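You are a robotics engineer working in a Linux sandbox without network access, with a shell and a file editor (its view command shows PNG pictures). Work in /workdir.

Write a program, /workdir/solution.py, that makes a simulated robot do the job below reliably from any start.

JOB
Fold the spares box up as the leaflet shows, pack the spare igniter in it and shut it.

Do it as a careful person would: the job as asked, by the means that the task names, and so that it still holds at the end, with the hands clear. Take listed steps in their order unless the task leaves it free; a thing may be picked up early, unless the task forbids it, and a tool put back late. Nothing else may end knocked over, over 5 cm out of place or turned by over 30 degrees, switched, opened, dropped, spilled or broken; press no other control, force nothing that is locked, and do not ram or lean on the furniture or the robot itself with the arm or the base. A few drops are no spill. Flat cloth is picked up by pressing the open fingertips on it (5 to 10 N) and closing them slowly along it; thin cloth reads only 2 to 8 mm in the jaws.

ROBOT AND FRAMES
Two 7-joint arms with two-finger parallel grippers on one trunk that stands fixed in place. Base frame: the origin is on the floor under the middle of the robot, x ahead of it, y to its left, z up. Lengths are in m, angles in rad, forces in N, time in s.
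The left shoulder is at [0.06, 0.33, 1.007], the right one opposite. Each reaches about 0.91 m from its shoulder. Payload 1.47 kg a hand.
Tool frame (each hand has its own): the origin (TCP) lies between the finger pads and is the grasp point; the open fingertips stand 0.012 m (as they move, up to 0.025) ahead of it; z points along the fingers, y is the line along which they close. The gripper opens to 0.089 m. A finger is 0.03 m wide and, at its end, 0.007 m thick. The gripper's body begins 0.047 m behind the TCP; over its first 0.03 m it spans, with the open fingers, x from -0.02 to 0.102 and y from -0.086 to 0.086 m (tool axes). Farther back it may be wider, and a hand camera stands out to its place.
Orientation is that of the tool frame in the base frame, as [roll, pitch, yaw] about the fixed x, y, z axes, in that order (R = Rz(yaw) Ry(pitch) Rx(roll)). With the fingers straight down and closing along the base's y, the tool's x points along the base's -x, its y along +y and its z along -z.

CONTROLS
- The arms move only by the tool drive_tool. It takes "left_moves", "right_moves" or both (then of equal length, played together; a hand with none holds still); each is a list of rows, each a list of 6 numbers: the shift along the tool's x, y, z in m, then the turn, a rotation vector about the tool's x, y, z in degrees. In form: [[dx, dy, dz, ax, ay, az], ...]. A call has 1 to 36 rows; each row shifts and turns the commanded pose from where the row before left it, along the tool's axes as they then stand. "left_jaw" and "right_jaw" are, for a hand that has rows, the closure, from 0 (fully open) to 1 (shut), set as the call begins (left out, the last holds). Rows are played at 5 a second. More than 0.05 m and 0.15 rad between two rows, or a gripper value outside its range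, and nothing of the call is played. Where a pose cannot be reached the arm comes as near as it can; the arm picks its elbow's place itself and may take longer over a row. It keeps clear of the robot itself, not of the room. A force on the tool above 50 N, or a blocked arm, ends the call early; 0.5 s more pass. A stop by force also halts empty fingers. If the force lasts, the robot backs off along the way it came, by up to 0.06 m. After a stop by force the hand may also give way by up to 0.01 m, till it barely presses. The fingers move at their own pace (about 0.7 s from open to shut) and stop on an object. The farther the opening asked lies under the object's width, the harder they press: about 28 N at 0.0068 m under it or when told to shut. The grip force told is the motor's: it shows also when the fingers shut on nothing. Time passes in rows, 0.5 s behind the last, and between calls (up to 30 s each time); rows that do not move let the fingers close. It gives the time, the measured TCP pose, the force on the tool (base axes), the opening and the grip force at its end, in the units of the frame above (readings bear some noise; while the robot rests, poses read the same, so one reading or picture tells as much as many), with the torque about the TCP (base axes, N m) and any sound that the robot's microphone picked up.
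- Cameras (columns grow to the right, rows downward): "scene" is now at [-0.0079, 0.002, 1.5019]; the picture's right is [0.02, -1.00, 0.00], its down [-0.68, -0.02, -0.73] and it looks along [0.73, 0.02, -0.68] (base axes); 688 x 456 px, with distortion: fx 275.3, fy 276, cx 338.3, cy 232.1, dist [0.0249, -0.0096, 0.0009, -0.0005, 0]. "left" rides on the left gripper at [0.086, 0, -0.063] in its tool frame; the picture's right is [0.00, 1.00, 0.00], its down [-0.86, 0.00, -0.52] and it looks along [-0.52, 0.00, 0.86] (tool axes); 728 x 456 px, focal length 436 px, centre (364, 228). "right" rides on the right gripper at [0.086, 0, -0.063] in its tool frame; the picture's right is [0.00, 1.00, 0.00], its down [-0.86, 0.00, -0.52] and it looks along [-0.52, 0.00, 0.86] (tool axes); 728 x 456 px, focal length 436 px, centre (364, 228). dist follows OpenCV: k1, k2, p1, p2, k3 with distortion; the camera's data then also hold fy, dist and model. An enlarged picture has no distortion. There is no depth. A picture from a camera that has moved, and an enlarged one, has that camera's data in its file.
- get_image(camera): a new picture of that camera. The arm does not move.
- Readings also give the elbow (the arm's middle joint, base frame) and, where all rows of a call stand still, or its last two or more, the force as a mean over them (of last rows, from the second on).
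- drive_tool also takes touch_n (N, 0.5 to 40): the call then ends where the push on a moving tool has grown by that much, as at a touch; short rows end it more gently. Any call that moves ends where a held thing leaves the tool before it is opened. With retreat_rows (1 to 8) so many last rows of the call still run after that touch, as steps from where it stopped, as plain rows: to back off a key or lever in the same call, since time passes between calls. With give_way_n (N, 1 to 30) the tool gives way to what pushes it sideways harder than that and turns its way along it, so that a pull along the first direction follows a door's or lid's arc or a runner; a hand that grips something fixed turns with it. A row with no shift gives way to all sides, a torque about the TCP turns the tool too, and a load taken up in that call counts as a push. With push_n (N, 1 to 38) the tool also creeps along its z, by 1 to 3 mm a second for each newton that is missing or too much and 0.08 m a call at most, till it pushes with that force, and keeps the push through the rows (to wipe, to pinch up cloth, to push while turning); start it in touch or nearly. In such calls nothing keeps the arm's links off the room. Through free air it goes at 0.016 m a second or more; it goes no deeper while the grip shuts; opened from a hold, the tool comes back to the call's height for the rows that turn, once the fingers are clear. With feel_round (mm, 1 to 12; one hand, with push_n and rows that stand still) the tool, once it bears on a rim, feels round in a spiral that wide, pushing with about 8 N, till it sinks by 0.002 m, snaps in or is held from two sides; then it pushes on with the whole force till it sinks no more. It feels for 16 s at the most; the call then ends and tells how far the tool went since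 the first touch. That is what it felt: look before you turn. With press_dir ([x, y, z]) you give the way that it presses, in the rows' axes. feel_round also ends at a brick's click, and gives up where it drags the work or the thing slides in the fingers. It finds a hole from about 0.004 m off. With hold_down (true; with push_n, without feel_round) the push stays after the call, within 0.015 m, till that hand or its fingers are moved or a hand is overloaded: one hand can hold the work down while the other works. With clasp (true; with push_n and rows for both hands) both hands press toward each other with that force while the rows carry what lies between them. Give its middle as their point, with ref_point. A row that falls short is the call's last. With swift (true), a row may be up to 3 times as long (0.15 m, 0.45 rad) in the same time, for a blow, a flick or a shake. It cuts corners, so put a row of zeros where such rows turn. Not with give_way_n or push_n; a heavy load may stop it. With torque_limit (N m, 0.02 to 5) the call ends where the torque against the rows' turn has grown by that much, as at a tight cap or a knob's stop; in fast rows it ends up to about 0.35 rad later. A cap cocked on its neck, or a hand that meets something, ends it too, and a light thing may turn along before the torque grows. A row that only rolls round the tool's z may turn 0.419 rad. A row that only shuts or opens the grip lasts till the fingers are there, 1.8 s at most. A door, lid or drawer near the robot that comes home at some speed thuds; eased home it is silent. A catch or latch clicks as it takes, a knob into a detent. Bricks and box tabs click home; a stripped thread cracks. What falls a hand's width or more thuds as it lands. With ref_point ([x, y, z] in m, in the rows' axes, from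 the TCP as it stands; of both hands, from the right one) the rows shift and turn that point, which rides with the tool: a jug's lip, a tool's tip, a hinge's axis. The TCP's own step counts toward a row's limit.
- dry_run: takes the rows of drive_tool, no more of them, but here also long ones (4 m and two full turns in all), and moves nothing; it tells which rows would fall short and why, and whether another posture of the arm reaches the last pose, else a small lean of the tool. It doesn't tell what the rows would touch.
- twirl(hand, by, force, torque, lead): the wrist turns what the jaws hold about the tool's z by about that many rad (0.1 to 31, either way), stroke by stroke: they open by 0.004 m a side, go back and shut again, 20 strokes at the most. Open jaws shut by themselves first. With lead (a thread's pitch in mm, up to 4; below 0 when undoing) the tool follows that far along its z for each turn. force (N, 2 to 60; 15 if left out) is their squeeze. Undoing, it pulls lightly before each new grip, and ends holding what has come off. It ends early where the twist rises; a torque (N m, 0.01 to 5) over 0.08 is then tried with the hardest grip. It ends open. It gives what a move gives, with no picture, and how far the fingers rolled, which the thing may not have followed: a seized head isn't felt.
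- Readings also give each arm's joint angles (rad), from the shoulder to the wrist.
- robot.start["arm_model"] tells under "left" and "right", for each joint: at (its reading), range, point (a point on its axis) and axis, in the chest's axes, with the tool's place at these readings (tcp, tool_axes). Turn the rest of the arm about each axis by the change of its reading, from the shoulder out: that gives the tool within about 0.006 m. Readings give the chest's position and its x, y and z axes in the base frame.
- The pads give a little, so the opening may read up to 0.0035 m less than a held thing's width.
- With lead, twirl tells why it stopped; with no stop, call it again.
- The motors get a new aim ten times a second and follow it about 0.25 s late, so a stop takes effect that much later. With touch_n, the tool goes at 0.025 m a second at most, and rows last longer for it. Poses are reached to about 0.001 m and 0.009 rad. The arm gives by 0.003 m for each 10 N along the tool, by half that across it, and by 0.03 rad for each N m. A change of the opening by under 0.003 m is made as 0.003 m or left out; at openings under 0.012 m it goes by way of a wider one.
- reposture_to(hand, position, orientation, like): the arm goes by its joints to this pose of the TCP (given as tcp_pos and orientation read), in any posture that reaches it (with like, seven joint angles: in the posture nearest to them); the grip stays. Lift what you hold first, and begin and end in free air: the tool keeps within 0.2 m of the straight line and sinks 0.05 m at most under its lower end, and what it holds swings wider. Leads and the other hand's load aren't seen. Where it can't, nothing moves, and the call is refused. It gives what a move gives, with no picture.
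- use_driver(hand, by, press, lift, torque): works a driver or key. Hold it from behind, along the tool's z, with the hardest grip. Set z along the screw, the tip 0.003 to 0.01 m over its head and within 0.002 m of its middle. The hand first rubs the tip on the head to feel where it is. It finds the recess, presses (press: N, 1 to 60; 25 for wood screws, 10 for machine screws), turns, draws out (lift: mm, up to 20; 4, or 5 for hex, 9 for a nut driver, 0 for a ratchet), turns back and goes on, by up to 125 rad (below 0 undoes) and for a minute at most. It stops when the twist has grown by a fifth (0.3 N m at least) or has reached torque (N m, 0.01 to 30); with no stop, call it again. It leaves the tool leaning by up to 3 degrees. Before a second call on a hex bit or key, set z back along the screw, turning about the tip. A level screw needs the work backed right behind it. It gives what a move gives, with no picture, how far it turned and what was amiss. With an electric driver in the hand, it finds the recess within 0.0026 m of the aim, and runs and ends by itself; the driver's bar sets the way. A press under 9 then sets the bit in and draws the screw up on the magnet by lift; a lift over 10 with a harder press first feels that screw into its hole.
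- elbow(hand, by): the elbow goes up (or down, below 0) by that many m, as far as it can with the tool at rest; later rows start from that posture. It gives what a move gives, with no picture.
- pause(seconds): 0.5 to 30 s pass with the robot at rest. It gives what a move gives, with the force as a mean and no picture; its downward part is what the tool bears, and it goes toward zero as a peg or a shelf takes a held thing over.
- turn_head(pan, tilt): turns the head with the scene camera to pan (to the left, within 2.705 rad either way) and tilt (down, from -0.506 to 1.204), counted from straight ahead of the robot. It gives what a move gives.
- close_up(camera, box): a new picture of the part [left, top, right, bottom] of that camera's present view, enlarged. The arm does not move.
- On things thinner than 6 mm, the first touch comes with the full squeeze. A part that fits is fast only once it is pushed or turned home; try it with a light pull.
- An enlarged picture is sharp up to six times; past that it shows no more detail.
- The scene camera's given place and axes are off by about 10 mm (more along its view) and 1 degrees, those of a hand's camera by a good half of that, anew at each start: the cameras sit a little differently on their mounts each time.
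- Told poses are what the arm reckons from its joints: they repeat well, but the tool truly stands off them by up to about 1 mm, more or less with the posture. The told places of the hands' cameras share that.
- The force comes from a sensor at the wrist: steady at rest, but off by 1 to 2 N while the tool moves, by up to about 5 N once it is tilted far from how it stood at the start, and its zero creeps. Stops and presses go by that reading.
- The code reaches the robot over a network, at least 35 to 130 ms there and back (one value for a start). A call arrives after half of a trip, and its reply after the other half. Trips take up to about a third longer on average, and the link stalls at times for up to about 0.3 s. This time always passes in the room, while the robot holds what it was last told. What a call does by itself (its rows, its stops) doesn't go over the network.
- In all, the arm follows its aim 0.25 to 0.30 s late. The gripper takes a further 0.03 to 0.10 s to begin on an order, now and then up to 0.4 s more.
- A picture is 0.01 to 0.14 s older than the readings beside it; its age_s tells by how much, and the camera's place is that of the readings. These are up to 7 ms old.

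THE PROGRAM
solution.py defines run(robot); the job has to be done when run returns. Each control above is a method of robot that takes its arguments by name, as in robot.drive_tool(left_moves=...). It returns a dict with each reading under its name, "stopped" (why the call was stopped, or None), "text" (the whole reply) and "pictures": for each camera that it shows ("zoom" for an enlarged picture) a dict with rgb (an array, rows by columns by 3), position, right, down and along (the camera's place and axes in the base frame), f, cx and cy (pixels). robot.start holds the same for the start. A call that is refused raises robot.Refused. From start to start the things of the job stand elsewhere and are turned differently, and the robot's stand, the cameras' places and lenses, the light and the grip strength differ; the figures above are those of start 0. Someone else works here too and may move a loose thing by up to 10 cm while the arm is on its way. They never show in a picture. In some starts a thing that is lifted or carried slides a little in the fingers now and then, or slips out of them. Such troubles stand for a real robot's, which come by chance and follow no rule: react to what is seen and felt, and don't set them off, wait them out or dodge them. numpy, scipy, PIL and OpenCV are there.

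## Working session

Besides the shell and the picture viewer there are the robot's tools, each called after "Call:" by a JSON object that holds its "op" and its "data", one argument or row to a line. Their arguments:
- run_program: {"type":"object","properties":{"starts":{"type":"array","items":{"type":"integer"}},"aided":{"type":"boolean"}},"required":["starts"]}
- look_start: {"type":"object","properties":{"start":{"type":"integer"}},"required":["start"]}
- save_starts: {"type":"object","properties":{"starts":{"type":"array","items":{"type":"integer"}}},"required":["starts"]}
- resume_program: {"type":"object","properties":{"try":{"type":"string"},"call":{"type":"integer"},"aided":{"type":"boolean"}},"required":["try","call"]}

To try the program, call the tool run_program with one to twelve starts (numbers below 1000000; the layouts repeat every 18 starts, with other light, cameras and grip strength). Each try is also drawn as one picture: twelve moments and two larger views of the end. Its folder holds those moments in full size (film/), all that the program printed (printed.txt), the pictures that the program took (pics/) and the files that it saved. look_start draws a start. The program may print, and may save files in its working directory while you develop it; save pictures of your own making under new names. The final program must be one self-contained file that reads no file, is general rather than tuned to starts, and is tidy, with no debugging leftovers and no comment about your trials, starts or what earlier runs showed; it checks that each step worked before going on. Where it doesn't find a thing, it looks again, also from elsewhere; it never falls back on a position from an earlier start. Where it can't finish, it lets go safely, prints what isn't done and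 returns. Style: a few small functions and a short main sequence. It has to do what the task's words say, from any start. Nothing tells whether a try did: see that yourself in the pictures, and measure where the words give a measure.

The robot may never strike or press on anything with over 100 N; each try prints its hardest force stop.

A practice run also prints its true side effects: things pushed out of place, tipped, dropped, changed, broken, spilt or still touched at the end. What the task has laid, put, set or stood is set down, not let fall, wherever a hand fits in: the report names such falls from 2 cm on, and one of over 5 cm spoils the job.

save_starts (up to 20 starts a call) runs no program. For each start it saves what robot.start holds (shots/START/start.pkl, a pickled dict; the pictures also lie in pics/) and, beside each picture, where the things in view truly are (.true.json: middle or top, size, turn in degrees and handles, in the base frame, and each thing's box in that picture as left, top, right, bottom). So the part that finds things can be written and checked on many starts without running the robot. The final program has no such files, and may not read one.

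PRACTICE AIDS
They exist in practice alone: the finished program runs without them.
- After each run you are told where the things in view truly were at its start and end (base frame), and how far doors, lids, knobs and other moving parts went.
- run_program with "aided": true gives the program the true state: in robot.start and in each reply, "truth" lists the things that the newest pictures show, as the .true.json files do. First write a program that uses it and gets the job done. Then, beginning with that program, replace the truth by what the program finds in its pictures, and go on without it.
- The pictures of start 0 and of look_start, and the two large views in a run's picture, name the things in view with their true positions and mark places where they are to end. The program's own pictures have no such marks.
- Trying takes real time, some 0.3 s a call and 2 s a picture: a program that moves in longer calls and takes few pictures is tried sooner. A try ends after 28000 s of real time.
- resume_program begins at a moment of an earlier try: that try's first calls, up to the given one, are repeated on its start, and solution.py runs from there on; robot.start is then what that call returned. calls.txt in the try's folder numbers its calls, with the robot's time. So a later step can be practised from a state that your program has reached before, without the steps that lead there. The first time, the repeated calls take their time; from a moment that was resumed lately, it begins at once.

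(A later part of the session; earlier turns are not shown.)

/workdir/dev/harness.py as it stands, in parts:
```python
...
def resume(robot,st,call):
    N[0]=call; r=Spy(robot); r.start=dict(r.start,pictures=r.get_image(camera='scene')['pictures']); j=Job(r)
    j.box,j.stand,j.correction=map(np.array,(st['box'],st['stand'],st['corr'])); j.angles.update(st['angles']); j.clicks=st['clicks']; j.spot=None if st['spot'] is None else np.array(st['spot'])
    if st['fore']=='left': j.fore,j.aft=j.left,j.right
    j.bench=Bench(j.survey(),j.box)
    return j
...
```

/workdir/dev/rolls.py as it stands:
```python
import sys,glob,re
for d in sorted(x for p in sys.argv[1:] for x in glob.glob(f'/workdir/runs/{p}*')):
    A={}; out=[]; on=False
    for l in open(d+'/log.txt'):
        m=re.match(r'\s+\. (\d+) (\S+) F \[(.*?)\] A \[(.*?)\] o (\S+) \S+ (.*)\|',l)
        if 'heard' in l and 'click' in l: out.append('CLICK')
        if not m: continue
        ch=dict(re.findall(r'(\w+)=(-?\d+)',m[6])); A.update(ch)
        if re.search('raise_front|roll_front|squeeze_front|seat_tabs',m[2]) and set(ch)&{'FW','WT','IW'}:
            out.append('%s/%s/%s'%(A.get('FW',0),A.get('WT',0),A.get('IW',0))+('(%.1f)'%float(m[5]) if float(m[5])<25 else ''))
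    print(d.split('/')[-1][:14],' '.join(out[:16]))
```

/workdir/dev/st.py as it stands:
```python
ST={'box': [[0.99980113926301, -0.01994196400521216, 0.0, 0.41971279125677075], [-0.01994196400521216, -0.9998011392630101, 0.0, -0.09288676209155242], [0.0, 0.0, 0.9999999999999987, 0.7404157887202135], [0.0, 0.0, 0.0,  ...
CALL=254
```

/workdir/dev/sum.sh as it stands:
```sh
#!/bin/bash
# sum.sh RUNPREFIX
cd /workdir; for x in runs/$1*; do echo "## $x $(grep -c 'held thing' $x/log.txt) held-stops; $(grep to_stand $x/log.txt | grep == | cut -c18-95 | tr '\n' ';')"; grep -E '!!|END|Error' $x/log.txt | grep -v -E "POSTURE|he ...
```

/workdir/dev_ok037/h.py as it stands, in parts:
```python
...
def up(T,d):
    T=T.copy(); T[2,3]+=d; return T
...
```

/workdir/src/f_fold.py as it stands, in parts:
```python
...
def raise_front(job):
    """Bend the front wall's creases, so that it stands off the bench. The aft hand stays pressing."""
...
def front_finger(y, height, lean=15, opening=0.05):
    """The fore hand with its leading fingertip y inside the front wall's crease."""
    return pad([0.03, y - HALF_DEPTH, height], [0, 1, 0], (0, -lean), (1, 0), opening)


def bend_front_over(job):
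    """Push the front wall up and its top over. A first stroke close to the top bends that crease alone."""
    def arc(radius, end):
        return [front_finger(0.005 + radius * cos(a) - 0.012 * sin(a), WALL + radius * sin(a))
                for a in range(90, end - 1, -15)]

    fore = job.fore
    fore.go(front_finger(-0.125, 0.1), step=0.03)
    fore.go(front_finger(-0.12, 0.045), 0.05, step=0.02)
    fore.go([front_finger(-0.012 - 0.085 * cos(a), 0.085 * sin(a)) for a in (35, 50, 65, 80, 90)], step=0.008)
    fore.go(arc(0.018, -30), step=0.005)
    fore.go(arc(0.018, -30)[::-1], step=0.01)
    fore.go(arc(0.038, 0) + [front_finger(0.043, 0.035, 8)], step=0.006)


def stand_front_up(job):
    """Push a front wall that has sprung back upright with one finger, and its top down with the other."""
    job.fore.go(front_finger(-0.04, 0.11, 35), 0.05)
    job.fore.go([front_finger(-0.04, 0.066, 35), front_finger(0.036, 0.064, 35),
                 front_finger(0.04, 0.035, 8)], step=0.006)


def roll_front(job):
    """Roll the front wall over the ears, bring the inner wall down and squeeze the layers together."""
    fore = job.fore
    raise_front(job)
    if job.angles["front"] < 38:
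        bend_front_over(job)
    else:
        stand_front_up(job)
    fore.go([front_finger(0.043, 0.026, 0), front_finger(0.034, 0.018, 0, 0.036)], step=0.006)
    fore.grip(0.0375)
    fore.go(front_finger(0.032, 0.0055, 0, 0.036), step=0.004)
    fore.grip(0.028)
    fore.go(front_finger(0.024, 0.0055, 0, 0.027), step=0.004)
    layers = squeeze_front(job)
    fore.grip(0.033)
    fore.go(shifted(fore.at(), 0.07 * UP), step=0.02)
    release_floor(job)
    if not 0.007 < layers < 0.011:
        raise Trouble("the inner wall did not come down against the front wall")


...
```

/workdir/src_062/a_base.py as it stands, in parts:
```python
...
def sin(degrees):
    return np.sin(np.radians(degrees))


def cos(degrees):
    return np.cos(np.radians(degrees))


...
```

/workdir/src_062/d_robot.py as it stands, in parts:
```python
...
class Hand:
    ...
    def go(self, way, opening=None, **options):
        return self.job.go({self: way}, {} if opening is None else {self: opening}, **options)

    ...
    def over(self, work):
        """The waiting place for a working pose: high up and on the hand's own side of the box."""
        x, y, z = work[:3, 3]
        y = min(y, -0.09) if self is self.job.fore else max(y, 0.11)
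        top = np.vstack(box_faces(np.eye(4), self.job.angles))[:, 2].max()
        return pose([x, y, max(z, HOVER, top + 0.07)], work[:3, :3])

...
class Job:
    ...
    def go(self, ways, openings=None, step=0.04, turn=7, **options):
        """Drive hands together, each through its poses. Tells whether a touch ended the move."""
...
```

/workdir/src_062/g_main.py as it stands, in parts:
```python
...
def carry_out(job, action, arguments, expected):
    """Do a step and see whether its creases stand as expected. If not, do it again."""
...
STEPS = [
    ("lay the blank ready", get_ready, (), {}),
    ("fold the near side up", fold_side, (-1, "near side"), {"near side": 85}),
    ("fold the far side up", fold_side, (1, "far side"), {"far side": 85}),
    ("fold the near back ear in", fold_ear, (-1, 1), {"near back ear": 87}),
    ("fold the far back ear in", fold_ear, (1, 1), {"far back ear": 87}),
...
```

Call:
{"op": "run_program", "data": {
  "starts": [2004,2027,2045,2006,2022,2034,2007,2008],
  "aided": true
}}

```text
start 2004: the program ran to its end; ended at 805 s after 360 calls; force stops 0; side effects: none; picture: runs/070_start2004/film.png
truly, at the start (base frame, m): spares box middle [0.509, 0.024, 0.741], turned -22.0 degrees; spare igniter middle [0.65, -0.214, 0.756], turned -124.0 degrees; spares box inside top [0.509, 0.025, 0.743], turned -22.0 degrees; spares box left back ear middle [0.44, 0.149, 0.741], turned to 0.0 degrees (shut 90.0, open 0.0); spares box left lid wing middle [0.484, 0.227, 0.741], turned to 0.0 degrees (shut 90.0, open 0.0); spares box left side middle [0.406, 0.066, 0.741], turned to -0.0 degrees (shut 90.0, open 0.0); spares box back wall middle [0.543, 0.108, 0.741], turned to -0.0 degrees (shut 90.0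, open 0.0); spares box lid middle [0.575, 0.187, 0.741], turned to -0.0 degrees (shut 90.0, open 0.0); spares box left front ear middle [0.371, -0.02, 0.741], turned to -0.0 degrees (shut 90.0, open 0.0); spares box lid flap middle [0.606, 0.262, 0.741], turned to 0.0 degrees (shut 90.0, open 0.0); spares box inner wall middle [0.454, -0.111, 0.741], turned to 0.0 degrees (shut 90.0, open 0.0); spares box front wall middle [0.474, -0.06, 0.741], turned to -0.0 degrees (shut 90.0, open 0.0); spares box right back ear middle [0.645, 0.066, 0.741], turned to 0.0 degrees (shut 90.0, open 0.0); spares box right lid wing middle [0.669, 0.152, 0.741], turned to 0.0 degrees (shut 90.0, open 0.0); spares box wall top middle [0.464, -0.086, 0.741], turned to -0.0 degrees (shut 90.0, open 0.0); spares box right side middle [0.611, -0.018, 0.741], turned to 0.0 degrees (shut 90.0, open 0.0)
truly, at the end (base frame, m): spares box middle [0.486, 0.026, 0.741], turned 0.0 degrees; spares box inside top [0.486, 0.027, 0.743], turned 0.0 degrees
truly, parts that move: spares box left back ear turns from 90 (shut) to 0 (open) degrees: 0 at the start, -14.5 to 144.6 on the way, 89.4 at the end; spares box left lid wing turns from 90 (shut) to 0 (open) degrees: 0 at the start, 0 to 153.1 on the way, 90.6 at the end; spares box left side turns from 90 (shut) to 0 (open) degrees: -0 at the start, -0 to 141.5 on the way, 89.2 at the end; spares box back wall turns from 90 (shut) to 0 (open) degrees: -0 at the start, -0.1 to 90.5 on the way, 87.4 at the end; spares box lid turns from 90 (shut) to 0 (open) degrees: -0 at the start, -0.1 to 92.8 on the way, 92.8 at the end; spares box left front ear turns from 90 (shut) to 0 (open) degrees: -0 at the start, -14.6 to 145 on the way, 89.6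 at the end; spares box lid flap turns from 90 (shut) to 0 (open) degrees: 0 at the start, -0.4 to 103.3 on the way, 86.8 at the end; spares box inner wall turns from 90 (shut) to 0 (open) degrees: 0 at the start, -0.2 to 108.8 on the way, 92.6 at the end

start 2027: the program ran to its end; ended at 993 s after 427 calls; force stops 0; side effects: none; picture: runs/070_start2027/film.png
truly, at the start (base frame, m): spares box middle [0.449, 0.187, 0.741], turned 171.0 degrees; spare igniter middle [0.648, -0.221, 0.756], turned -129.0 degrees; spares box inside top [0.449, 0.185, 0.743], turned 171.0 degrees; spares box wall top middle [0.468, 0.304, 0.741], turned to -0.0 degrees (shut 90.0, open 0.0); spares box inner wall middle [0.473, 0.33, 0.741], turned to -0.0 degrees (shut 90.0, open 0.0); spares box left lid wing middle [0.519, -0.006, 0.741], turned to 0.0 degrees (shut 90.0, open 0.0); spares box front wall middle [0.464, 0.277, 0.741], turned to -0.0 degrees (shut 90.0, open 0.0); spares box lid flap middle [0.408, -0.067, 0.741], turned to 0.0 degrees (shut 90.0, open 0.0); spares box left front ear middle [0.573, 0.26, 0.741], turned to -0.0 degrees (shut 90.0, open 0.0); spares box lid middle [0.421, 0.013, 0.741], turned to -0.0 degrees (shut 90.0, open 0.0); spares box left side middle [0.558, 0.169, 0.741], turned to -0.0 degrees (shut 90.0, open 0.0); spares box right front ear middle [0.355, 0.296, 0.741], turned to -0.0 degrees (shut 90.0, open 0.0); spares box left back ear middle [0.544, 0.08, 0.741], turned to 0.0 degrees (shut 90.0, open 0.0); spares box back wall middle [0.434, 0.097, 0.741], turned to -0.0 degrees (shut 90.0, open 0.0); spares box right lid wing middle [0.322, 0.026, 0.741], turned to 0.0 degrees (shut 90.0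, open 0.0); spares box right side middle [0.34, 0.205, 0.741], turned to -0.0 degrees (shut 90.0, open 0.0)
truly, at the end (base frame, m): spares box middle [0.422, -0.095, 0.741], turned 180.0 degrees; spare igniter middle [0.423, -0.093, 0.759], turned 179.0 degrees; spares box back wall middle [0.421, -0.162, 0.766], turned to 87.4 degrees (shut 90.0, open 0.0); spares box lid middle [0.422, -0.102, 0.789], turned to 92.6 degrees (shut 90.0, open 0.0); spares box right lid wing middle [0.341, -0.098, 0.772], turned to 91.7 degrees (shut 90.0, open 0.0); spares box right side middle [0.335, -0.094, 0.766], turned to 89.2 degrees (shut 90.0, open 0.0)
truly, parts that move: spares box wall top turns from 90 (shut) to 0 (open) degrees: -0 at the start, -0.1 to 101 on the way, 87.9 at the end; spares box inner wall turns from 90 (shut) to 0 (open) degrees: -0 at the start, -0 to 109 on the way, 91.2 at the end; spares box left lid wing turns from 90 (shut) to 0 (open) degrees: 0 at the start, 0 to 153.4 on the way, 90.9 at the end; spares box front wall turns from 90 (shut) to 0 (open) degrees: -0 at the start, -0 to 90.6 on the way, 89.4 at the end; spares box lid flap turns from 90 (shut) to 0 (open) degrees: 0 at the start, -0.1 to 104 on the way, 87 at the end; spares box left front ear turns from 90 (shut) to 0 (open) degrees: -0 at the start, -14.3 to 145.4 on the way, 89.6 at the end; spares box lid turns from 90 (shut) to 0 (open) degrees: -0 at the start, -0.3 to 92.6 on the way, 92.6 at the end; spares box left side turns from 90 (shut) to 0 (open) degrees: -0 at the start, -0 to 141.4 on the way, 89.2 at the end

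start 2045: the program ran to its end; ended at 823 s after 368 calls; force stops 0; side effects: none; picture: runs/070_start2045/film.png
truly, at the start (base frame, m): spares box middle [0.449, 0.187, 0.741], turned 171.0 degrees; spare igniter middle [0.648, -0.221, 0.756], turned -129.0 degrees; spares box inside top [0.449, 0.185, 0.743], turned 171.0 degrees; spares box wall top middle [0.468, 0.304, 0.741], turned to -0.0 degrees (shut 90.0, open 0.0); spares box inner wall middle [0.473, 0.33, 0.741], turned to -0.0 degrees (shut 90.0, open 0.0); spares box front wall middle [0.464, 0.277, 0.741], turned to -0.0 degrees (shut 90.0, open 0.0); spares box right front ear middle [0.355, 0.296, 0.741], turned to -0.0 degrees (shut 90.0, open 0.0); spares box right side middle [0.34, 0.205, 0.741], turned to -0.0 degrees (shut 90.0, open 0.0); spares box left front ear middle [0.573, 0.26, 0.741], turned to -0.0 degrees (shut 90.0, open 0.0); spares box left lid wing middle [0.519, -0.006, 0.741], turned to 0.0 degrees (shut 90.0, open 0.0); spares box lid flap middle [0.408, -0.067, 0.741], turned to 0.0 degrees (shut 90.0, open 0.0); spares box left side middle [0.558, 0.169, 0.741], turned to -0.0 degrees (shut 90.0, open 0.0); spares box back wall middle [0.434, 0.097, 0.741], turned to -0.0 degrees (shut 90.0, open 0.0); spares box right back ear middle [0.326, 0.116, 0.741], turned to 0.0 degrees (shut 90.0, open 0.0); spares box lid middle [0.421, 0.013, 0.741], turned to -0.0 degrees (shut 90.0, open 0.0); spares box left back ear middle [0.544, 0.08, 0.741], turned to 0.0 degrees (shut 90.0, open 0.0)
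truly, at the end (base frame, m): spares box middle [0.418, -0.094, 0.741], turned 179.0 degrees; spare igniter middle [0.418, -0.092, 0.759], turned 179.0 degrees; spares box back wall middle [0.418, -0.162, 0.766], turned to 87.3 degrees (shut 90.0, open 0.0); spares box lid middle [0.418, -0.101, 0.79], turned to 92.4 degrees (shut 90.0, open 0.0); spares box right lid wing middle [0.337, -0.097, 0.772], turned to 92.0 degrees (shut 90.0, open 0.0); spares box right side middle [0.332, -0.093, 0.766], turned to 89.2 degrees (shut 90.0, open 0.0)
truly, parts that move: spares box wall top turns from 90 (shut) to 0 (open) degrees: -0 at the start, -0.1 to 98.4 on the way, 84.9 at the end; spares box inner wall turns from 90 (shut) to 0 (open) degrees: -0 at the start, -0 to 109.8 on the way, 94.2 at the end; spares box front wall turns from 90 (shut) to 0 (open) degrees: -0 at the start, -0 to 90.6 on the way, 89.4 at the end; spares box right front ear turns from 90 (shut) to 0 (open) degrees: -0 at the start, -10.4 to 143.9 on the way, 89.6 at the end; spares box right side turns from 90 (shut) to 0 (open) degrees: -0 at the start, -0 to 139.5 on the way, 89.2 at the end; spares box left front ear turns from 90 (shut) to 0 (open) degrees: -0 at the start, -13.3 to 144.1 on the way, 89.6 at the end; spares box left lid wing turns from 90 (shut) to 0 (open) degrees: 0 at the start, 0 to 154.2 on the way, 91.5 at the end; spares box lid flap turns from 90 (shut) to 0 (open) degrees: 0 at the start, -0.6 to 105.3 on the way, 87.2 at the end

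start 2006: the program ran to its end; ended at 952 s after 397 calls; force stops 0; side effects: none; picture: runs/070_start2006/film.png
truly, at the start (base frame, m): spares box middle [0.561, 0.11, 0.741], turned 14.0 degrees; spare igniter middle [0.523, -0.232, 0.756], turned -156.0 degrees; spares box inside top [0.56, 0.111, 0.743], turned 14.0 degrees; spares box left back ear middle [0.432, 0.171, 0.741], turned to 0.0 degrees (shut 90.0, open 0.0); spares box left side middle [0.453, 0.083, 0.741], turned to 0.0 degrees (shut 90.0, open 0.0); spares box left lid wing middle [0.421, 0.26, 0.741], turned to 0.0 degrees (shut 90.0, open 0.0); spares box back wall middle [0.539, 0.198, 0.741], turned to -0.0 degrees (shut 90.0, open 0.0); spares box lid middle [0.519, 0.281, 0.741], turned to -0.0 degrees (shut 90.0, open 0.0); spares box left front ear middle [0.475, -0.006, 0.741], turned to -0.0 degrees (shut 90.0, open 0.0); spares box lid flap middle [0.499, 0.36, 0.741], turned to 0.0 degrees (shut 90.0, open 0.0); spares box front wall middle [0.582, 0.022, 0.741], turned to -0.0 degrees (shut 90.0, open 0.0); spares box right back ear middle [0.646, 0.224, 0.741], turned to 0.0 degrees (shut 90.0, open 0.0); spares box right lid wing middle [0.615, 0.308, 0.741], turned to 0.0 degrees (shut 90.0, open 0.0); spares box wall top middle [0.589, -0.005, 0.741], turned to -0.0 degrees (shut 90.0, open 0.0); spares box right side middle [0.668, 0.136, 0.741], turned to 0.0 degrees (shut 90.0, open 0.0); spares box inner wall middle [0.595, -0.031, 0.741], turned to 0.0 degrees (shut 90.0, open 0.0)
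truly, at the end (base frame, m): spares box middle [0.476, 0.027, 0.741], turned -2.0 degrees; spares box inside top [0.476, 0.029, 0.743], turned -2.0 degrees
truly, parts that move: spares box left back ear turns from 90 (shut) to 0 (open) degrees: 0 at the start, -10 to 144.4 on the way, 89.4 at the end; spares box left side turns from 90 (shut) to 0 (open) degrees: 0 at the start, 0 to 139.3 on the way, 89.2 at the end; spares box left lid wing turns from 90 (shut) to 0 (open) degrees: 0 at the start, 0 to 151.2 on the way, 89.4 at the end; spares box back wall turns from 90 (shut) to 0 (open) degrees: -0 at the start, -0.1 to 90.5 on the way, 87.3 at the end; spares box lid turns from 90 (shut) to 0 (open) degrees: -0 at the start, -0.2 to 92.4 on the way, 92.4 at the end; spares box left front ear turns from 90 (shut) to 0 (open) degrees: -0 at the start, -10 to 143.7 on the way, 89.6 at the end; spares box lid flap turns from 90 (shut) to 0 (open) degrees: 0 at the start, -1 to 101.6 on the way, 87.2 at the end; spares box front wall turns from 90 (shut) to 0 (open) degrees: -0 at the start, -0.1 to 90.6 on the way, 89.4 at the end

start 2022: the program ran to its end; ended at 956 s after 414 calls; force stops 0; side effects: none; picture: runs/070_start2022/film.png
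truly, at the start (base frame, m): spares box middle [0.509, 0.024, 0.741], turned -22.0 degrees; spare igniter middle [0.65, -0.214, 0.756], turned -124.0 degrees; spares box inside top [0.509, 0.025, 0.743], turned -22.0 degrees; spares box left side middle [0.406, 0.066, 0.741], turned to -0.0 degrees (shut 90.0, open 0.0); spares box left back ear middle [0.44, 0.149, 0.741], turned to 0.0 degrees (shut 90.0, open 0.0); spares box inner wall middle [0.454, -0.111, 0.741], turned to 0.0 degrees (shut 90.0, open 0.0); spares box left front ear middle [0.371, -0.02, 0.741], turned to -0.0 degrees (shut 90.0, open 0.0); spares box wall top middle [0.464, -0.086, 0.741], turned to -0.0 degrees (shut 90.0, open 0.0); spares box front wall middle [0.474, -0.06, 0.741], turned to -0.0 degrees (shut 90.0, open 0.0); spares box back wall middle [0.543, 0.108, 0.741], turned to -0.0 degrees (shut 90.0, open 0.0); spares box left lid wing middle [0.484, 0.227, 0.741], turned to 0.0 degrees (shut 90.0, open 0.0); spares box right front ear middle [0.576, -0.104, 0.741], turned to -0.0 degrees (shut 90.0, open 0.0); spares box lid middle [0.575, 0.187, 0.741], turned to -0.0 degrees (shut 90.0, open 0.0); spares box right side middle [0.611, -0.018, 0.741], turned to 0.0 degrees (shut 90.0, open 0.0); spares box right back ear middle [0.645, 0.066, 0.741], turned to 0.0 degrees (shut 90.0, open 0.0); spares box lid flap middle [0.606, 0.262, 0.741], turned to 0.0 degrees (shut 90.0, open 0.0)
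truly, at the end (base frame, m): spares box middle [0.48, 0.026, 0.741], turned -2.0 degrees; spares box inside top [0.48, 0.027, 0.743], turned -2.0 degrees
truly, parts that move: spares box left side turns from 90 (shut) to 0 (open) degrees: -0 at the start, -0 to 140.7 on the way, 89.3 at the end; spares box left back ear turns from 90 (shut) to 0 (open) degrees: 0 at the start, -12.9 to 145 on the way, 89.4 at the end; spares box inner wall turns from 90 (shut) to 0 (open) degrees: 0 at the start, 0 to 107.8 on the way, 90.6 at the end; spares box left front ear turns from 90 (shut) to 0 (open) degrees: -0 at the start, -13 to 144.4 on the way, 89.6 at the end; spares box wall top turns from 90 (shut) to 0 (open) degrees: -0 at the start, -0.2 to 106.3 on the way, 88.5 at the end; spares box front wall turns from 90 (shut) to 0 (open) degrees: -0 at the start, -0 to 90.5 on the way, 89.4 at the end; spares box back wall turns from 90 (shut) to 0 (open) degrees: -0 at the start, -0.1 to 90.5 on the way, 87.4 at the end; spares box left lid wing turns from 90 (shut) to 0 (open) degrees: 0 at the start, 0 to 155.1 on the way, 91.8 at the end

start 2034: the program ran to its end; ended at 951 s after 416 calls; force stops 0; side effects: none; picture: runs/070_start2034/film.png
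truly, at the start (base frame, m): spares box middle [0.573, 0.169, 0.741], turned 28.0 degrees; spare igniter middle [0.673, -0.118, 0.756], turned 15.0 degrees; spares box inside top [0.573, 0.17, 0.743], turned 28.0 degrees; spares box left back ear middle [0.434, 0.198, 0.741], turned to 0.0 degrees (shut 90.0, open 0.0); spares box left lid wing middle [0.402, 0.281, 0.741], turned to 0.0 degrees (shut 90.0, open 0.0); spares box left front ear middle [0.518, 0.036, 0.741], turned to -0.0 degrees (shut 90.0, open 0.0); spares box left side middle [0.475, 0.118, 0.741], turned to 0.0 degrees (shut 90.0, open 0.0); spares box back wall middle [0.531, 0.249, 0.741], turned to -0.0 degrees (shut 90.0, open 0.0); spares box lid middle [0.492, 0.325, 0.741], turned to -0.0 degrees (shut 90.0, open 0.0); spares box lid flap middle [0.454, 0.397, 0.741], turned to 0.0 degrees (shut 90.0, open 0.0); spares box inner wall middle [0.641, 0.04, 0.741], turned to 0.0 degrees (shut 90.0, open 0.0); spares box right lid wing middle [0.579, 0.374, 0.741], turned to 0.0 degrees (shut 90.0, open 0.0); spares box wall top middle [0.628, 0.064, 0.741], turned to -0.0 degrees (shut 90.0, open 0.0); spares box right back ear middle [0.63, 0.3, 0.741], turned to 0.0 degrees (shut 90.0, open 0.0); spares box front wall middle [0.615, 0.088, 0.741], turned to -0.0 degrees (shut 90.0, open 0.0); spares box right side middle [0.672, 0.22, 0.741], turned to 0.0 degrees (shut 90.0, open 0.0)
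truly, at the end (base frame, m): spares box middle [0.478, 0.032, 0.741], turned 0.0 degrees; spares box left back ear middle [0.418, 0.096, 0.766], turned to 89.4 degrees (shut 90.0, open 0.0)
truly, parts that move: spares box left back ear turns from 90 (shut) to 0 (open) degrees: 0 at the start, -18.1 to 144.4 on the way, 89.4 at the end; spares box left lid wing turns from 90 (shut) to 0 (open) degrees: 0 at the start, 0 to 154.6 on the way, 91.4 at the end; spares box left front ear turns from 90 (shut) to 0 (open) degrees: -0 at the start, -18.1 to 143.8 on the way, 89.6 at the end; spares box left side turns from 90 (shut) to 0 (open) degrees: 0 at the start, 0 to 142.5 on the way, 89.2 at the end; spares box back wall turns from 90 (shut) to 0 (open) degrees: -0 at the start, -0.1 to 90.5 on the way, 87.4 at the end; spares box lid turns from 90 (shut) to 0 (open) degrees: -0 at the start, -0.3 to 92.8 on the way, 92.8 at the end; spares box lid flap turns from 90 (shut) to 0 (open) degrees: 0 at the start, -0.3 to 102.5 on the way, 86.8 at the end; spares box inner wall turns from 90 (shut) to 0 (open) degrees: 0 at the start, 0 to 108.4 on the way, 89.4 at the end

start 2007: the program ran to its end; ended at 885 s after 401 calls; force stops 0; side effects: none; picture: runs/070_start2007/film.png
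truly, at the start (base frame, m): spares box middle [0.553, -0.073, 0.741], turned 172.0 degrees; spare igniter middle [0.783, -0.293, 0.756], turned -72.0 degrees; spares box inside top [0.553, -0.075, 0.743], turned 172.0 degrees; spares box lid flap middle [0.519, -0.328, 0.741], turned to 0.0 degrees (shut 90.0, open 0.0); spares box right front ear middle [0.455, 0.033, 0.741], turned to -0.0 degrees (shut 90.0, open 0.0); spares box lid middle [0.53, -0.248, 0.741], turned to -0.0 degrees (shut 90.0, open 0.0); spares box inner wall middle [0.572, 0.07, 0.741], turned to 0.0 degrees (shut 90.0, open 0.0); spares box wall top middle [0.568, 0.044, 0.741], turned to -0.0 degrees (shut 90.0, open 0.0); spares box left lid wing middle [0.628, -0.264, 0.741], turned to 0.0 degrees (shut 90.0, open 0.0); spares box right lid wing middle [0.43, -0.238, 0.741], turned to 0.0 degrees (shut 90.0, open 0.0); spares box front wall middle [0.565, 0.017, 0.741], turned to -0.0 degrees (shut 90.0, open 0.0); spares box right side middle [0.443, -0.059, 0.741], turned to -0.0 degrees (shut 90.0, open 0.0); spares box back wall middle [0.541, -0.163, 0.741], turned to -0.0 degrees (shut 90.0, open 0.0); spares box left back ear middle [0.651, -0.177, 0.741], turned to 0.0 degrees (shut 90.0, open 0.0); spares box right back ear middle [0.432, -0.148, 0.741], turned to 0.0 degrees (shut 90.0, open 0.0); spares box left front ear middle [0.675, 0.004, 0.741], turned to -0.0 degrees (shut 90.0, open 0.0)
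truly, at the end (base frame, m): spares box middle [0.524, 0.038, 0.741], turned -180.0 degrees; spare igniter middle [0.527, 0.038, 0.759], turned 0.0 degrees
truly, parts that move: spares box lid flap turns from 90 (shut) to 0 (open) degrees: 0 at the start, -0.1 to 102.4 on the way, 87.2 at the end; spares box right front ear turns from 90 (shut) to 0 (open) degrees: -0 at the start, -13 to 146.3 on the way, 89.6 at the end; spares box lid turns from 90 (shut) to 0 (open) degrees: -0 at the start, -0.3 to 92.4 on the way, 92.4 at the end; spares box inner wall turns from 90 (shut) to 0 (open) degrees: 0 at the start, 0 to 108.9 on the way, 89.9 at the end; spares box wall top turns from 90 (shut) to 0 (open) degrees: -0 at the start, -0.1 to 104.6 on the way, 89.3 at the end; spares box left lid wing turns from 90 (shut) to 0 (open) degrees: 0 at the start, 0 to 154.7 on the way, 91.4 at the end; spares box right lid wing turns from 90 (shut) to 0 (open) degrees: 0 at the start, 0 to 150.4 on the way, 88.9 at the end; spares box front wall turns from 90 (shut) to 0 (open) degrees: -0 at the start, -0 to 90.5 on the way, 89.4 at the end

start 2008: the program ran to its end; ended at 939 s after 416 calls; force stops 0; side effects: none; picture: runs/070_start2008/film.png
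truly, at the start (base frame, m): spares box middle [0.597, 0.236, 0.741], turned -177.0 degrees; spare igniter middle [0.487, -0.064, 0.756], turned 72.0 degrees; spares box inside top [0.597, 0.234, 0.743], turned -177.0 degrees; spares box right front ear middle [0.482, 0.323, 0.741], turned to -0.0 degrees (shut 90.0, open 0.0); spares box front wall middle [0.593, 0.326, 0.741], turned to -0.0 degrees (shut 90.0, open 0.0); spares box wall top middle [0.591, 0.354, 0.741], turned to -0.0 degrees (shut 90.0, open 0.0); spares box inner wall middle [0.59, 0.381, 0.741], turned to 0.0 degrees (shut 90.0, open 0.0); spares box right side middle [0.486, 0.23, 0.741], turned to 0.0 degrees (shut 90.0, open 0.0); spares box left front ear middle [0.703, 0.333, 0.741], turned to -0.0 degrees (shut 90.0, open 0.0); spares box right back ear middle [0.491, 0.14, 0.741], turned to 0.0 degrees (shut 90.0, open 0.0); spares box back wall middle [0.601, 0.145, 0.741], turned to -0.0 degrees (shut 90.0, open 0.0); spares box left side middle [0.707, 0.241, 0.741], turned to 0.0 degrees (shut 90.0, open 0.0); spares box right lid wing middle [0.505, 0.052, 0.741], turned to 0.0 degrees (shut 90.0, open 0.0); spares box lid flap middle [0.609, -0.021, 0.741], turned to 0.0 degrees (shut 90.0, open 0.0); leaflet middle [0.832, 0.249, 0.873], turned -92.0 degrees; spares box left back ear middle [0.711, 0.151, 0.741], turned to 0.0 degrees (shut 90.0, open 0.0)
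truly, at the end (base frame, m): spares box middle [0.425, -0.006, 0.741], turned -178.0 degrees; spare igniter middle [0.429, -0.005, 0.759], turned -178.0 degrees; scrap tray middle [0.62, -0.7, 0.757], turned -90.0 degrees
truly, parts that move: spares box right front ear turns from 90 (shut) to 0 (open) degrees: -0 at the start, -13.4 to 142.8 on the way, 89.6 at the end; spares box front wall turns from 90 (shut) to 0 (open) degrees: -0 at the start, -0.1 to 90.6 on the way, 89.4 at the end; spares box wall top turns from 90 (shut) to 0 (open) degrees: -0 at the start, -0.1 to 105 on the way, 88.5 at the end; spares box inner wall turns from 90 (shut) to 0 (open) degrees: 0 at the start, 0 to 109 on the way, 90.6 at the end; spares box right side turns from 90 (shut) to 0 (open) degrees: 0 at the start, 0 to 141 on the way, 89.3 at the end; spares box left front ear turns from 90 (shut) to 0 (open) degrees: -0 at the start, -17 to 143.1 on the way, 89.6 at the end; spares box right back ear turns from 90 (shut) to 0 (open) degrees: 0 at the start, -13.4 to 145.8 on the way, 89.4 at the end; spares box back wall turns from 90 (shut) to 0 (open) degrees: -0 at the start, -0.1 to 90.5 on the way, 87.4 at the end
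```

```bash
cd /workdir; dev/sum.sh 070; python3 dev/rolls.py 070
```

```text
## runs/070_start2004 2 held-stops; call 98 t 173 err [ 1.8 -0.7 -0.4] 0.1 [483.8  30.3 740.4] q;
END 360 
## runs/070_start2006 3 held-stops; call 84 t 159 err [-1.4  0.1 -0.2] 0.2 [480.6  31.1 740.6] q;
  !!TROUBLE 230 roll_front the inner wall did not come down against the front wall
  !!OFF 249 right 21
  !!OFF 250 right 24
  !!OFF 256 right 24
  !!TROUBLE 258 roll_front the inner wall did not come down against the front wall
END 397 
## runs/070_start2007 5 held-stops; call 83 t 154 err [-1.4 -0.7 -0.6] -0.3 [529.6  32.3 740.2] q;
  !!TROUBLE 233 roll_front the inner wall did not come down against the front wall
  !!TROUBLE 263 roll_front the inner wall did not come down against the front wall
END 401 
## runs/070_start2008 4 held-stops; call 98 t 181 err [-0.   2.  -0.5] -0.3 [433.  -10.  740.3] q;
  !!TROUBLE 251 roll_front the inner wall did not come down against the front wall
  !!TROUBLE 280 roll_front the inner wall did not come down against the front wall
END 416 
## runs/070_start2022 4 held-stops; call 98 t 181 err [ 0.3  0.2 -0.6] -0.1 [482.3  30.2 740.2] q;
  !!TROUBLE 247 roll_front the inner wall did not come down against the front wall
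  !!OFF 266 right 21
  !!TROUBLE 276 roll_front the inner wall did not come down against the front wall
END 414 
## runs/070_start2027 3 held-stops; call 111 t 211 err [-1.7 -0.3 -0.3] 0.0 [430.3 -99.3 740.5] q;
  !!TROUBLE 259 roll_front the inner wall did not come down against the front wall
  !!TROUBLE 287 roll_front the inner wall did not come down against the front wall
  !!NEAR 369 leaflet 13 left ['fold_wings_and_flap', 'fold_wing', 'go']
END 427 
## runs/070_start2034 3 held-stops; call 98 t 183 err [ 0.   0.  -0.2] -0.5 [482.   31.  740.6] q;
  !!TROUBLE 248 roll_front the inner wall did not come down against the front wall
  !!OFF 267 right 20
  !!TROUBLE 277 roll_front the inner wall did not come down against the front wall
END 416 
## runs/070_start2045 0 held-stops; call 115 t 209 err [-1.6  0.8 -0.4] -0.2 [428.4 -97.2 740.4] q;
  !!NEAR 310 leaflet 14 left ['fold_wings_and_flap', 'fold_wing', 'go']
END 368 
070_start2004 47/51/10 55/49/10 24/26/1 91/98/30 91/98/37 91/98/45 91/98/47 91/98/56 89/90/71(22.7) 89/80/87(19.2) 89/76/103 CLICK 91/87/92(0.0) 89/87/92(0.0)
070_start2006 45/50/13 54/48/13 24/25/4 72/97/7 63/97/11 60/99/11 57/99/11 57/101/11 52/103/11 38/58/4 82/86/25 82/82/30 79/82/30 77/82/30 77/85/26 46/58/15
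070_start2007 46/50/12 54/50/12 23/25/4 65/101/8 57/101/8 57/101/10 55/101/10 53/103/10 48/105/10 35/60/4 86/89/18 86/71/55 88/90/52 88/96/50 88/96/39 88/96/47
070_start2008 44/51/12 52/51/12 23/26/4 57/103/9 54/103/9 51/105/9 33/59/3 84/90/18 84/72/65 87/80/65 87/90/59 89/95/65 89/95/43 89/95/50 51/60/35 87/87/48
070_start2022 46/49/13 54/49/13 24/25/4 69/98/8 60/100/8 60/100/10 58/100/10 54/102/10 46/106/10 36/60/4 88/89/15 88/86/48 88/96/48 88/96/54 88/96/58 88/96/39
070_start2027 46/45/16 54/45/16 24/23/7 58/99/12 54/99/12 52/101/12 35/58/7 83/87/24 86/73/63 86/84/60 88/93/58 88/93/47 88/93/57 51/59/34 87/85/49 87/87/54
070_start2034 44/49/13 52/49/13 22/25/4 56/103/8 56/103/10 54/103/10 48/105/10 45/107/10 34/62/4 84/91/14 84/91/17 82/89/22 82/89/24 82/89/26 82/89/24 88/89/56
070_start2045 46/48/13 54/48/13 24/24/4 91/98/33 91/98/39 91/98/49 89/98/60 89/74/97(17.2) 89/70/110(9.7) 89/73/106 89/75/104 CLICK 89/85/94(0.0)
```

```bash
cd /workdir && sed -i "s/raise_front|roll_front/raise_front|bend_front|stand_front|roll_front/" dev/rolls.py; for r in 2006 2007 2004; do echo "#### $r"; awk '/== fold_ear\(1, -1\)/{on=1} /== roll_front/{on=0} on' runs/070_start$r/log.txt | cut -d'|' -f1 | grep -E "=|!!" | grep -v "pry_up\|raise_front"| head -$([ $r = 2006 ] && echo 50 || echo 9) | cut -c1-140; done
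```

```text
#### 2006
== fold_ear(1, -1) call 193 t 446 err [-2.1 -0.2 -0.2] -0.5 [475.9  29.8 740.6] q
  !!POSTURE 194 arrive:639 aft [-1.3  0.9  1.5  2.4 -0.4  0.6  0.4]
    . 216 bend_front_over:1071 F [ 0.7 -1.3 -0.4] A [-1.1  3.1 22.8] o 46.7 0.0 FW=66 WT=38 IW=8 
    . 217 bend_front_over:1072 F [-0.3  1.8  6.8] A [-0.5  2.3 21.9] o 49.6 0.0 rfe=88 lfe=89 RS=90 LS=90 FW=70 WT=94 IW=14 
    . 218 bend_front_over:1073 F [ 0.7 -0.9  0.5] A [-0.7  2.6 22.6] o 47.1 0.0 rfe=86 lfe=86 RS=85 LS=83 FW=59 WT=69 IW=7 
    . 219 bend_front_over:1074 F [-0.4 -2.8  6.1] A [-0.2  2.5 21.8] o 49.6 0.0 rfe=132 lfe=122 LS=86 FW=67 WT=99 
    . 220 roll_front:1092 F [1.2 0.8 7.9] A [-0.3  2.4 22. ] o 51.1 0.0 rfe=135 lfe=124 RS=87 LS=88 FW=72 WT=97 
    . 221 grip<roll_front:1093 F [0.4 0.9 6.3] A [-0.3  2.3 22.1] o 39.5 0.0 rfe=131 lfe=100 RS=83 FW=63 IW=11 
    . 222 roll_front:1094 F [0.2 1.8 7.3] A [-0.3  2.  21.9] o 40.1 0.0 lfe=96 
    . 223 grip<roll_front:1095 F [-0.7 -0.8  9. ] A [-0.2  2.1 21.9] o 40.1 0.0 rfe=126 lfe=92 LS=90 FW=60 WT=99 
    . 224 roll_front:1096 F [0.2 0.8 8.7] A [-0.1  1.5 22. ] o 39.5 0.0 rfe=122 lfe=88 FW=57 
    . 225 grip<squeeze_front:1045 F [-0.3 -0.2  9.1] A [-0.   1.7 21.9] o 39.5 0.0 WT=101 
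    . 227 grip<roll_front:1098 F [0.4 1.  4.6] A [-0.3  1.5 22. ] o 35.2 0.0 rfe=124 RS=80 FW=52 WT=103 
  !!STOP 228 roll_front:1099 stopped in row 4 (right hand): the held thing left the tool; the commanded pose is now the measured one
    . 228 roll_front:1099 F [ 0.3  0.3 -0.3] A [-0.   0.8  2.7] o 30.8 0.0 rfe=86 lfe=86 RS=77 LS=83 FW=38 WT=58 IW=4 
  !!TROUBLE 230 roll_front the inner wall did not come down against the front wall
    . 240 lower:624 F [ 0.5 -0.2  1.6] A [ 0.2  0.  -0.5] o 88.7 0.0 FW=31 WT=68 
    . 247 stand_front_up:1079 F [ 0.4  0.1 -0.2] A [-1.4  2.2 21.9] o 46.7 0.0 FW=29 WT=58 
    . 248 stand_front_up:1080 F [-3.4  0.3 15.2] A [-0.7  1.9 21.3] o 50.3 0.0 rfe=105 lfe=97 RS=92 LS=91 FW=82 WT=93 IW=14 
    . 249 roll_front:1092 F [-2.7  9.5 21.1] A [-0.5  2.  21. ] o 54.0 0.0 lfe=89 
  !!OFF 249 right 21
    . 250 grip<roll_front:1093 F [-2.7 12.2 22.4] A [ 0.3  0.8 20.5] o 40.9 0.0 LS=89 WT=86 IW=25 
  !!OFF 250 right 24
    . 251 roll_front:1094 F [ 1.4 13.1 13. ] A [ 1.6 -2.2 19.5] o 60.8 0.0 rfe=103 WT=82 IW=30 
    . 252 grip<roll_front:1095 F [ 0.8 10.2 12.1] A [ 1.3 -2.4 19.9] o 63.3 0.0 FW=79 
    . 254 grip<squeeze_front:1045 F [ 0.7  9.9 11.8] A [ 1.2 -2.8 19.7] o 63.6 0.0 rfe=101 FW=77 
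    . 256 grip<roll_front:1098 F [-1.  -0.1  6. ] A [ 1.2 -2.5 20. ] o 52.1 0.0 rfe=94 WT=85 IW=26 
  !!OFF 256 right 24
    . 257 roll_front:1099 F [ 0.4  0.3 -0.1] A [ 0.8 -2.3 20.9] o 31.2 0.0 rfe=86 lfe=86 RS=85 LS=83 FW=46 WT=58 IW=15 
  !!TROUBLE 258 roll_front the inner wall did not come down against the front wall
    . 276 stand_front_up:1080 F [0.6 1.7 2. ] A [-0.9  1.3 21.7] o 48.1 0.0 rfe=89 lfe=89 RS=90 LS=90 FW=85 WT=90 IW=25 
    . 277 roll_front:1092 F [0.5 0.6 3.2] A [-0.5  1.  21.3] o 48.1 0.0 FW=88 WT=96 IW=35 
    . 278 grip<roll_front:1093 F [1.1 0.7 2. ] A [-0.8  1.  21.6] o 35.5 0.0 IW=41 
  !!STOP 279 roll_front:1094 stopped in row 4 (right hand): the held thing left the tool; the commanded pose is now the measured one
    . 279 roll_front:1094 F [-0.2  0.3  4.4] A [-0.7  0.8  3.2] o 34.0 0.0 WT=98 IW=49 
    . 280 roll_front:1094 F [0.7 1.8 2.7] A [-2.4  2.6 24.8] o 34.4 0.0 IW=53 
    . 281 grip<roll_front:1095 F [ 0.9 -0.5  2.8] A [-2.4  2.8 24.3] o 27.6 0.0 IW=60 
  !!STOP 282 roll_front:1096 stopped in row 1 (right hand): the held thing left the tool; the commanded pose is now the measured one
    . 284 grip<squeeze_front:1045 F [-2.9 -4.   2.5] A [-3.1  2.8 25.4] o 19.6 0.0 LS=88 WT=80 IW=87 
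    . 285 grip<squeeze_front:1045 F [-3.5 -9.   3.8] A [-1.3  2.6 24.3] o 9.7 0.0 RS=88 FW=90 WT=70 IW=110 
    . 290 shift<bear:496 F [ 0.8 -2.1 -0.1] A [ 0.8  1.1 21.6] o 9.1 0.0 WT=72 
    . 291 grip<roll_front:1098 F [ 0.5  0.2 -0.3] A [ 0.8  0.8 21.7] o 31.2 0.0 WT=77 IW=102 
#### 2007
== fold_ear(1, -1) call 194 t 427 err [-2.  -1.2 -0.6] 0.5 [522.   33.8 740.2] q
    . 218 bend_front_over:1071 F [ 0.4 -1.4  0.1] A [-1.3  3.4 22. ] o 47.1 0.0 FW=66 WT=39 IW=8 
    . 219 bend_front_over:1072 F [-0.2 -2.7  7.7] A [-1.   2.8 21.9] o 49.2 0.0 rfe=89 lfe=88 RS=89 LS=89 WT=93 IW=12 
  !!STOP 220 bend_front_over:1073 stopped in row 4 (left hand): the held thing left the tool; the commanded pose is now the measured one
    . 220 bend_front_over:1073 F [ 0.5 -1.5  2.4] A [-0.9  0.7  2.4] o 47.1 0.0 rfe=87 lfe=86 RS=84 LS=86 FW=62 WT=84 IW=9 
    . 221 bend_front_over:1073 F [-0.8 -1.4  1.2] A [-2.4  4.5 24.8] o 46.0 0.0 FW=57 WT=66 IW=6 
    . 222 bend_front_over:1074 F [-0.2 -3.6  5.6] A [-2.   4.2 24.5] o 49.7 0.0 rfe=127 lfe=131 RS=86 LS=84 FW=62 WT=101 IW=8 
    . 223 roll_front:1092 F [ 0.5 -4.1  6. ] A [-2.3  4.3 24.8] o 50.8 0.0 FW=65 
    . 224 grip<roll_front:1093 F [ 1.1 -1.7  4.9] A [-2.6  4.7 25.1] o 38.0 0.0 rfe=108 lfe=127 FW=57 
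#### 2004
== fold_ear(1, -1) call 211 t 452 err [ 1.3 -1.  -0.4] 0.7 [486.3  28.  740.4] q
  !!POSTURE 212 arrive:639 aft [-1.3  0.9  1.5  2.4 -0.4  0.6  0.5]
    . 235 bend_front_over:1071 F [ 0.4 -1.4  0.4] A [-0.9  3.  23.1] o 46.7 0.0 FW=65 WT=42 IW=6 
    . 236 bend_front_over:1072 F [ 0.7 -0.3  4.9] A [-0.8  2.9 23. ] o 47.7 0.0 rfe=97 lfe=97 RS=91 LS=91 FW=86 WT=94 IW=11 
    . 237 bend_front_over:1073 F [ 1.  -0.5  0.7] A [-0.9  3.  23.1] o 46.7 0.0 rfe=86 lfe=86 RS=84 LS=85 FW=59 WT=69 IW=5 
    . 238 bend_front_over:1074 F [ 0.1 -0.4  3.3] A [-0.6  2.5 22.9] o 47.4 0.0 rfe=93 lfe=93 RS=90 LS=90 FW=91 WT=98 IW=11 
    . 239 roll_front:1092 F [0.1 1.1 4.6] A [-0.6  2.6 22.8] o 48.0 0.0 IW=30 
    . 240 grip<roll_front:1093 F [ 0.5 -2.4  6. ] A [-0.8  2.6 22.8] o 36.5 0.0 IW=37 
  !!STOP 241 roll_front:1094 stopped in row 3 (right hand): the held thing left the tool; the commanded pose is now the measured one
```

```bash
cd /workdir && python3 - <<'E'
p='src/f_fold.py'; s=open(p).read()
a=s.index('def bend_front_over(job):'); b=s.index("    fore.go([front_finger(0.043, 0.026, 0), front")
new='''def bend_front_over(job):
    """Push the front wall up. One finger then keeps it upright while the other presses its top over."""
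    fore = job.fore
    if job.angles["front"] < 38:
        fore.go(front_finger(-0.125, 0.1), step=0.03)
        fore.go(front_finger(-0.12, 0.045), 0.05, step=0.02)
        fore.go([front_finger(-0.012 - 0.085 * cos(a), 0.085 * sin(a)) for a in (35, 50, 65, 80, 90)],
                step=0.008)
    else:
        fore.go([front_finger(-0.045, height) for height in (0.12, 0.07)], 0.05, step=0.02)
    for y, height in ((-0.018, 0.07), (-0.005,0.068),(0.008,0.067), (0.021, 0.066), (0.021,0.058),(0.021,0.05), (0.021, 0.043)):
        fore.go(front_finger(y, height, 45, 0.034), 0.036 if y==-0.018 else None, step=0.005)
    fore.go(front_finger(0.035, 0.056, 40), 0.053, step=0.006)
    fore.go(front_finger(0.04, 0.035, 8), step=0.006)


def roll_front(job):
    """Roll the front wall over the ears, bring the inner wall down and squeeze the layers together."""
    fore = job.fore
    raise_front(job)
    bend_front_over(job)
'''
open(p,'w').write(s[:a]+new+s[b:])
E
dev/st.sh 070_start2006 193; cat > dev/x.py <<'E'
def run(robot):
    j=resume(robot,ST,CALL)
    for s_ in STEPS[7:9]: carry_out(j,*s_[1:])
E
dev/mk.sh dev dev/st.py dev/x.py
```

```text
(193, 'fold_ear(1, -1)')
1464 solution.py
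```

Call:
{"op": "resume_program", "data": {
  "try": "070_start2006",
  "call": 193,
  "aided": true
}}

```text
start 2006: the program ran to its end; ended at 570 s after 71 calls; force stops 0; side effects: none; picture: runs/071_start2006/film.png
truly, at the start (base frame, m): spares box middle [0.561, 0.11, 0.741], turned 14.0 degrees; spare igniter middle [0.523, -0.232, 0.756], turned -156.0 degrees; spares box inside top [0.56, 0.111, 0.743], turned 14.0 degrees; spares box left back ear middle [0.432, 0.171, 0.741], turned to 0.0 degrees (shut 90.0, open 0.0); spares box left side middle [0.453, 0.083, 0.741], turned to 0.0 degrees (shut 90.0, open 0.0); spares box left lid wing middle [0.421, 0.26, 0.741], turned to 0.0 degrees (shut 90.0, open 0.0); spares box back wall middle [0.539, 0.198, 0.741], turned to -0.0 degrees (shut 90.0, open 0.0); spares box lid middle [0.519, 0.281, 0.741], turned to -0.0 degrees (shut 90.0, open 0.0); spares box left front ear middle [0.475, -0.006, 0.741], turned to -0.0 degrees (shut 90.0, open 0.0); spares box lid flap middle [0.499, 0.36, 0.741], turned to 0.0 degrees (shut 90.0, open 0.0); spares box front wall middle [0.582, 0.022, 0.741], turned to -0.0 degrees (shut 90.0, open 0.0); spares box right back ear middle [0.646, 0.224, 0.741], turned to 0.0 degrees (shut 90.0, open 0.0); spares box right lid wing middle [0.615, 0.308, 0.741], turned to 0.0 degrees (shut 90.0, open 0.0); spares box wall top middle [0.589, -0.005, 0.741], turned to -0.0 degrees (shut 90.0, open 0.0); spares box right side middle [0.668, 0.136, 0.741], turned to 0.0 degrees (shut 90.0, open 0.0); spares box inner wall middle [0.595, -0.031, 0.741], turned to 0.0 degrees (shut 90.0, open 0.0)
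truly, at the end (base frame, m): spares box middle [0.477, 0.031, 0.742], turned -2.0 degrees; spare igniter middle [0.525, -0.27, 0.756], turned 180.0 degrees; spares box inside top [0.477, 0.033, 0.743], turned -2.0 degrees; spares box wall top middle [0.475, -0.033, 0.79], turned to 85.0 degrees (shut 90.0, open 0.0); spares box front wall middle [0.475, -0.036, 0.766], turned to 89.4 degrees (shut 90.0, open 0.0); spares box inner wall middle [0.475, -0.029, 0.766], turned to 94.1 degrees (shut 90.0, open 0.0); spares box left front ear middle [0.417, -0.031, 0.766], turned to 89.6 degrees (shut 90.0, open 0.0); spares box right front ear middle [0.532, -0.034, 0.766], turned to 89.6 degrees (shut 90.0, open 0.0); spares box right back ear middle [0.538, 0.094, 0.766], turned to 86.6 degrees (shut 90.0, open 0.0); spares box left back ear middle [0.419, 0.098, 0.766], turned to 85.6 degrees (shut 90.0, open 0.0); spares box back wall middle [0.479, 0.122, 0.742], turned to -0.1 degrees (shut 90.0, open 0.0); spares box lid middle [0.482, 0.207, 0.741], turned to 0.1 degrees (shut 90.0, open 0.0); spares box left side middle [0.39, 0.034, 0.766], turned to 89.0 degrees (shut 90.0, open 0.0); spares box right side middle [0.563, 0.028, 0.766], turned to 89.0 degrees (shut 90.0, open 0.0); spares box right lid wing middle [0.582, 0.207, 0.742], turned to 0.1 degrees (shut 90.0, open 0.0); spares box left lid wing middle [0.382, 0.213, 0.742], turned to 0.1 degrees (shut 90.0, open 0.0)
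truly, parts that move: spares box left back ear turns from 90 (shut) to 0 (open) degrees: 0 at the start, -10 to 144.4 on the way, 85.6 at the end; spares box left side turns from 90 (shut) to 0 (open) degrees: 0 at the start, 0 to 139.3 on the way, 89 at the end; spares box left lid wing turns from 90 (shut) to 0 (open) degrees: 0 at the start, 0 to 0.2 on the way, 0.1 at the end; spares box back wall turns from 90 (shut) to 0 (open) degrees: -0 at the start, -0.1 to 0.2 on the way, -0.1 at the end; spares box lid turns from 90 (shut) to 0 (open) degrees: -0 at the start, -0.1 to 0.1 on the way, 0.1 at the end; spares box left front ear turns from 90 (shut) to 0 (open) degrees: -0 at the start, -10 to 143.7 on the way, 89.6 at the end; spares box lid flap turns from 90 (shut) to 0 (open) degrees: 0 at the start, 0 to 0.1 on the way, -0 at the end; spares box front wall turns from 90 (shut) to 0 (open) degrees: -0 at the start, -0 to 90.9 on the way, 89.4 at the end
```

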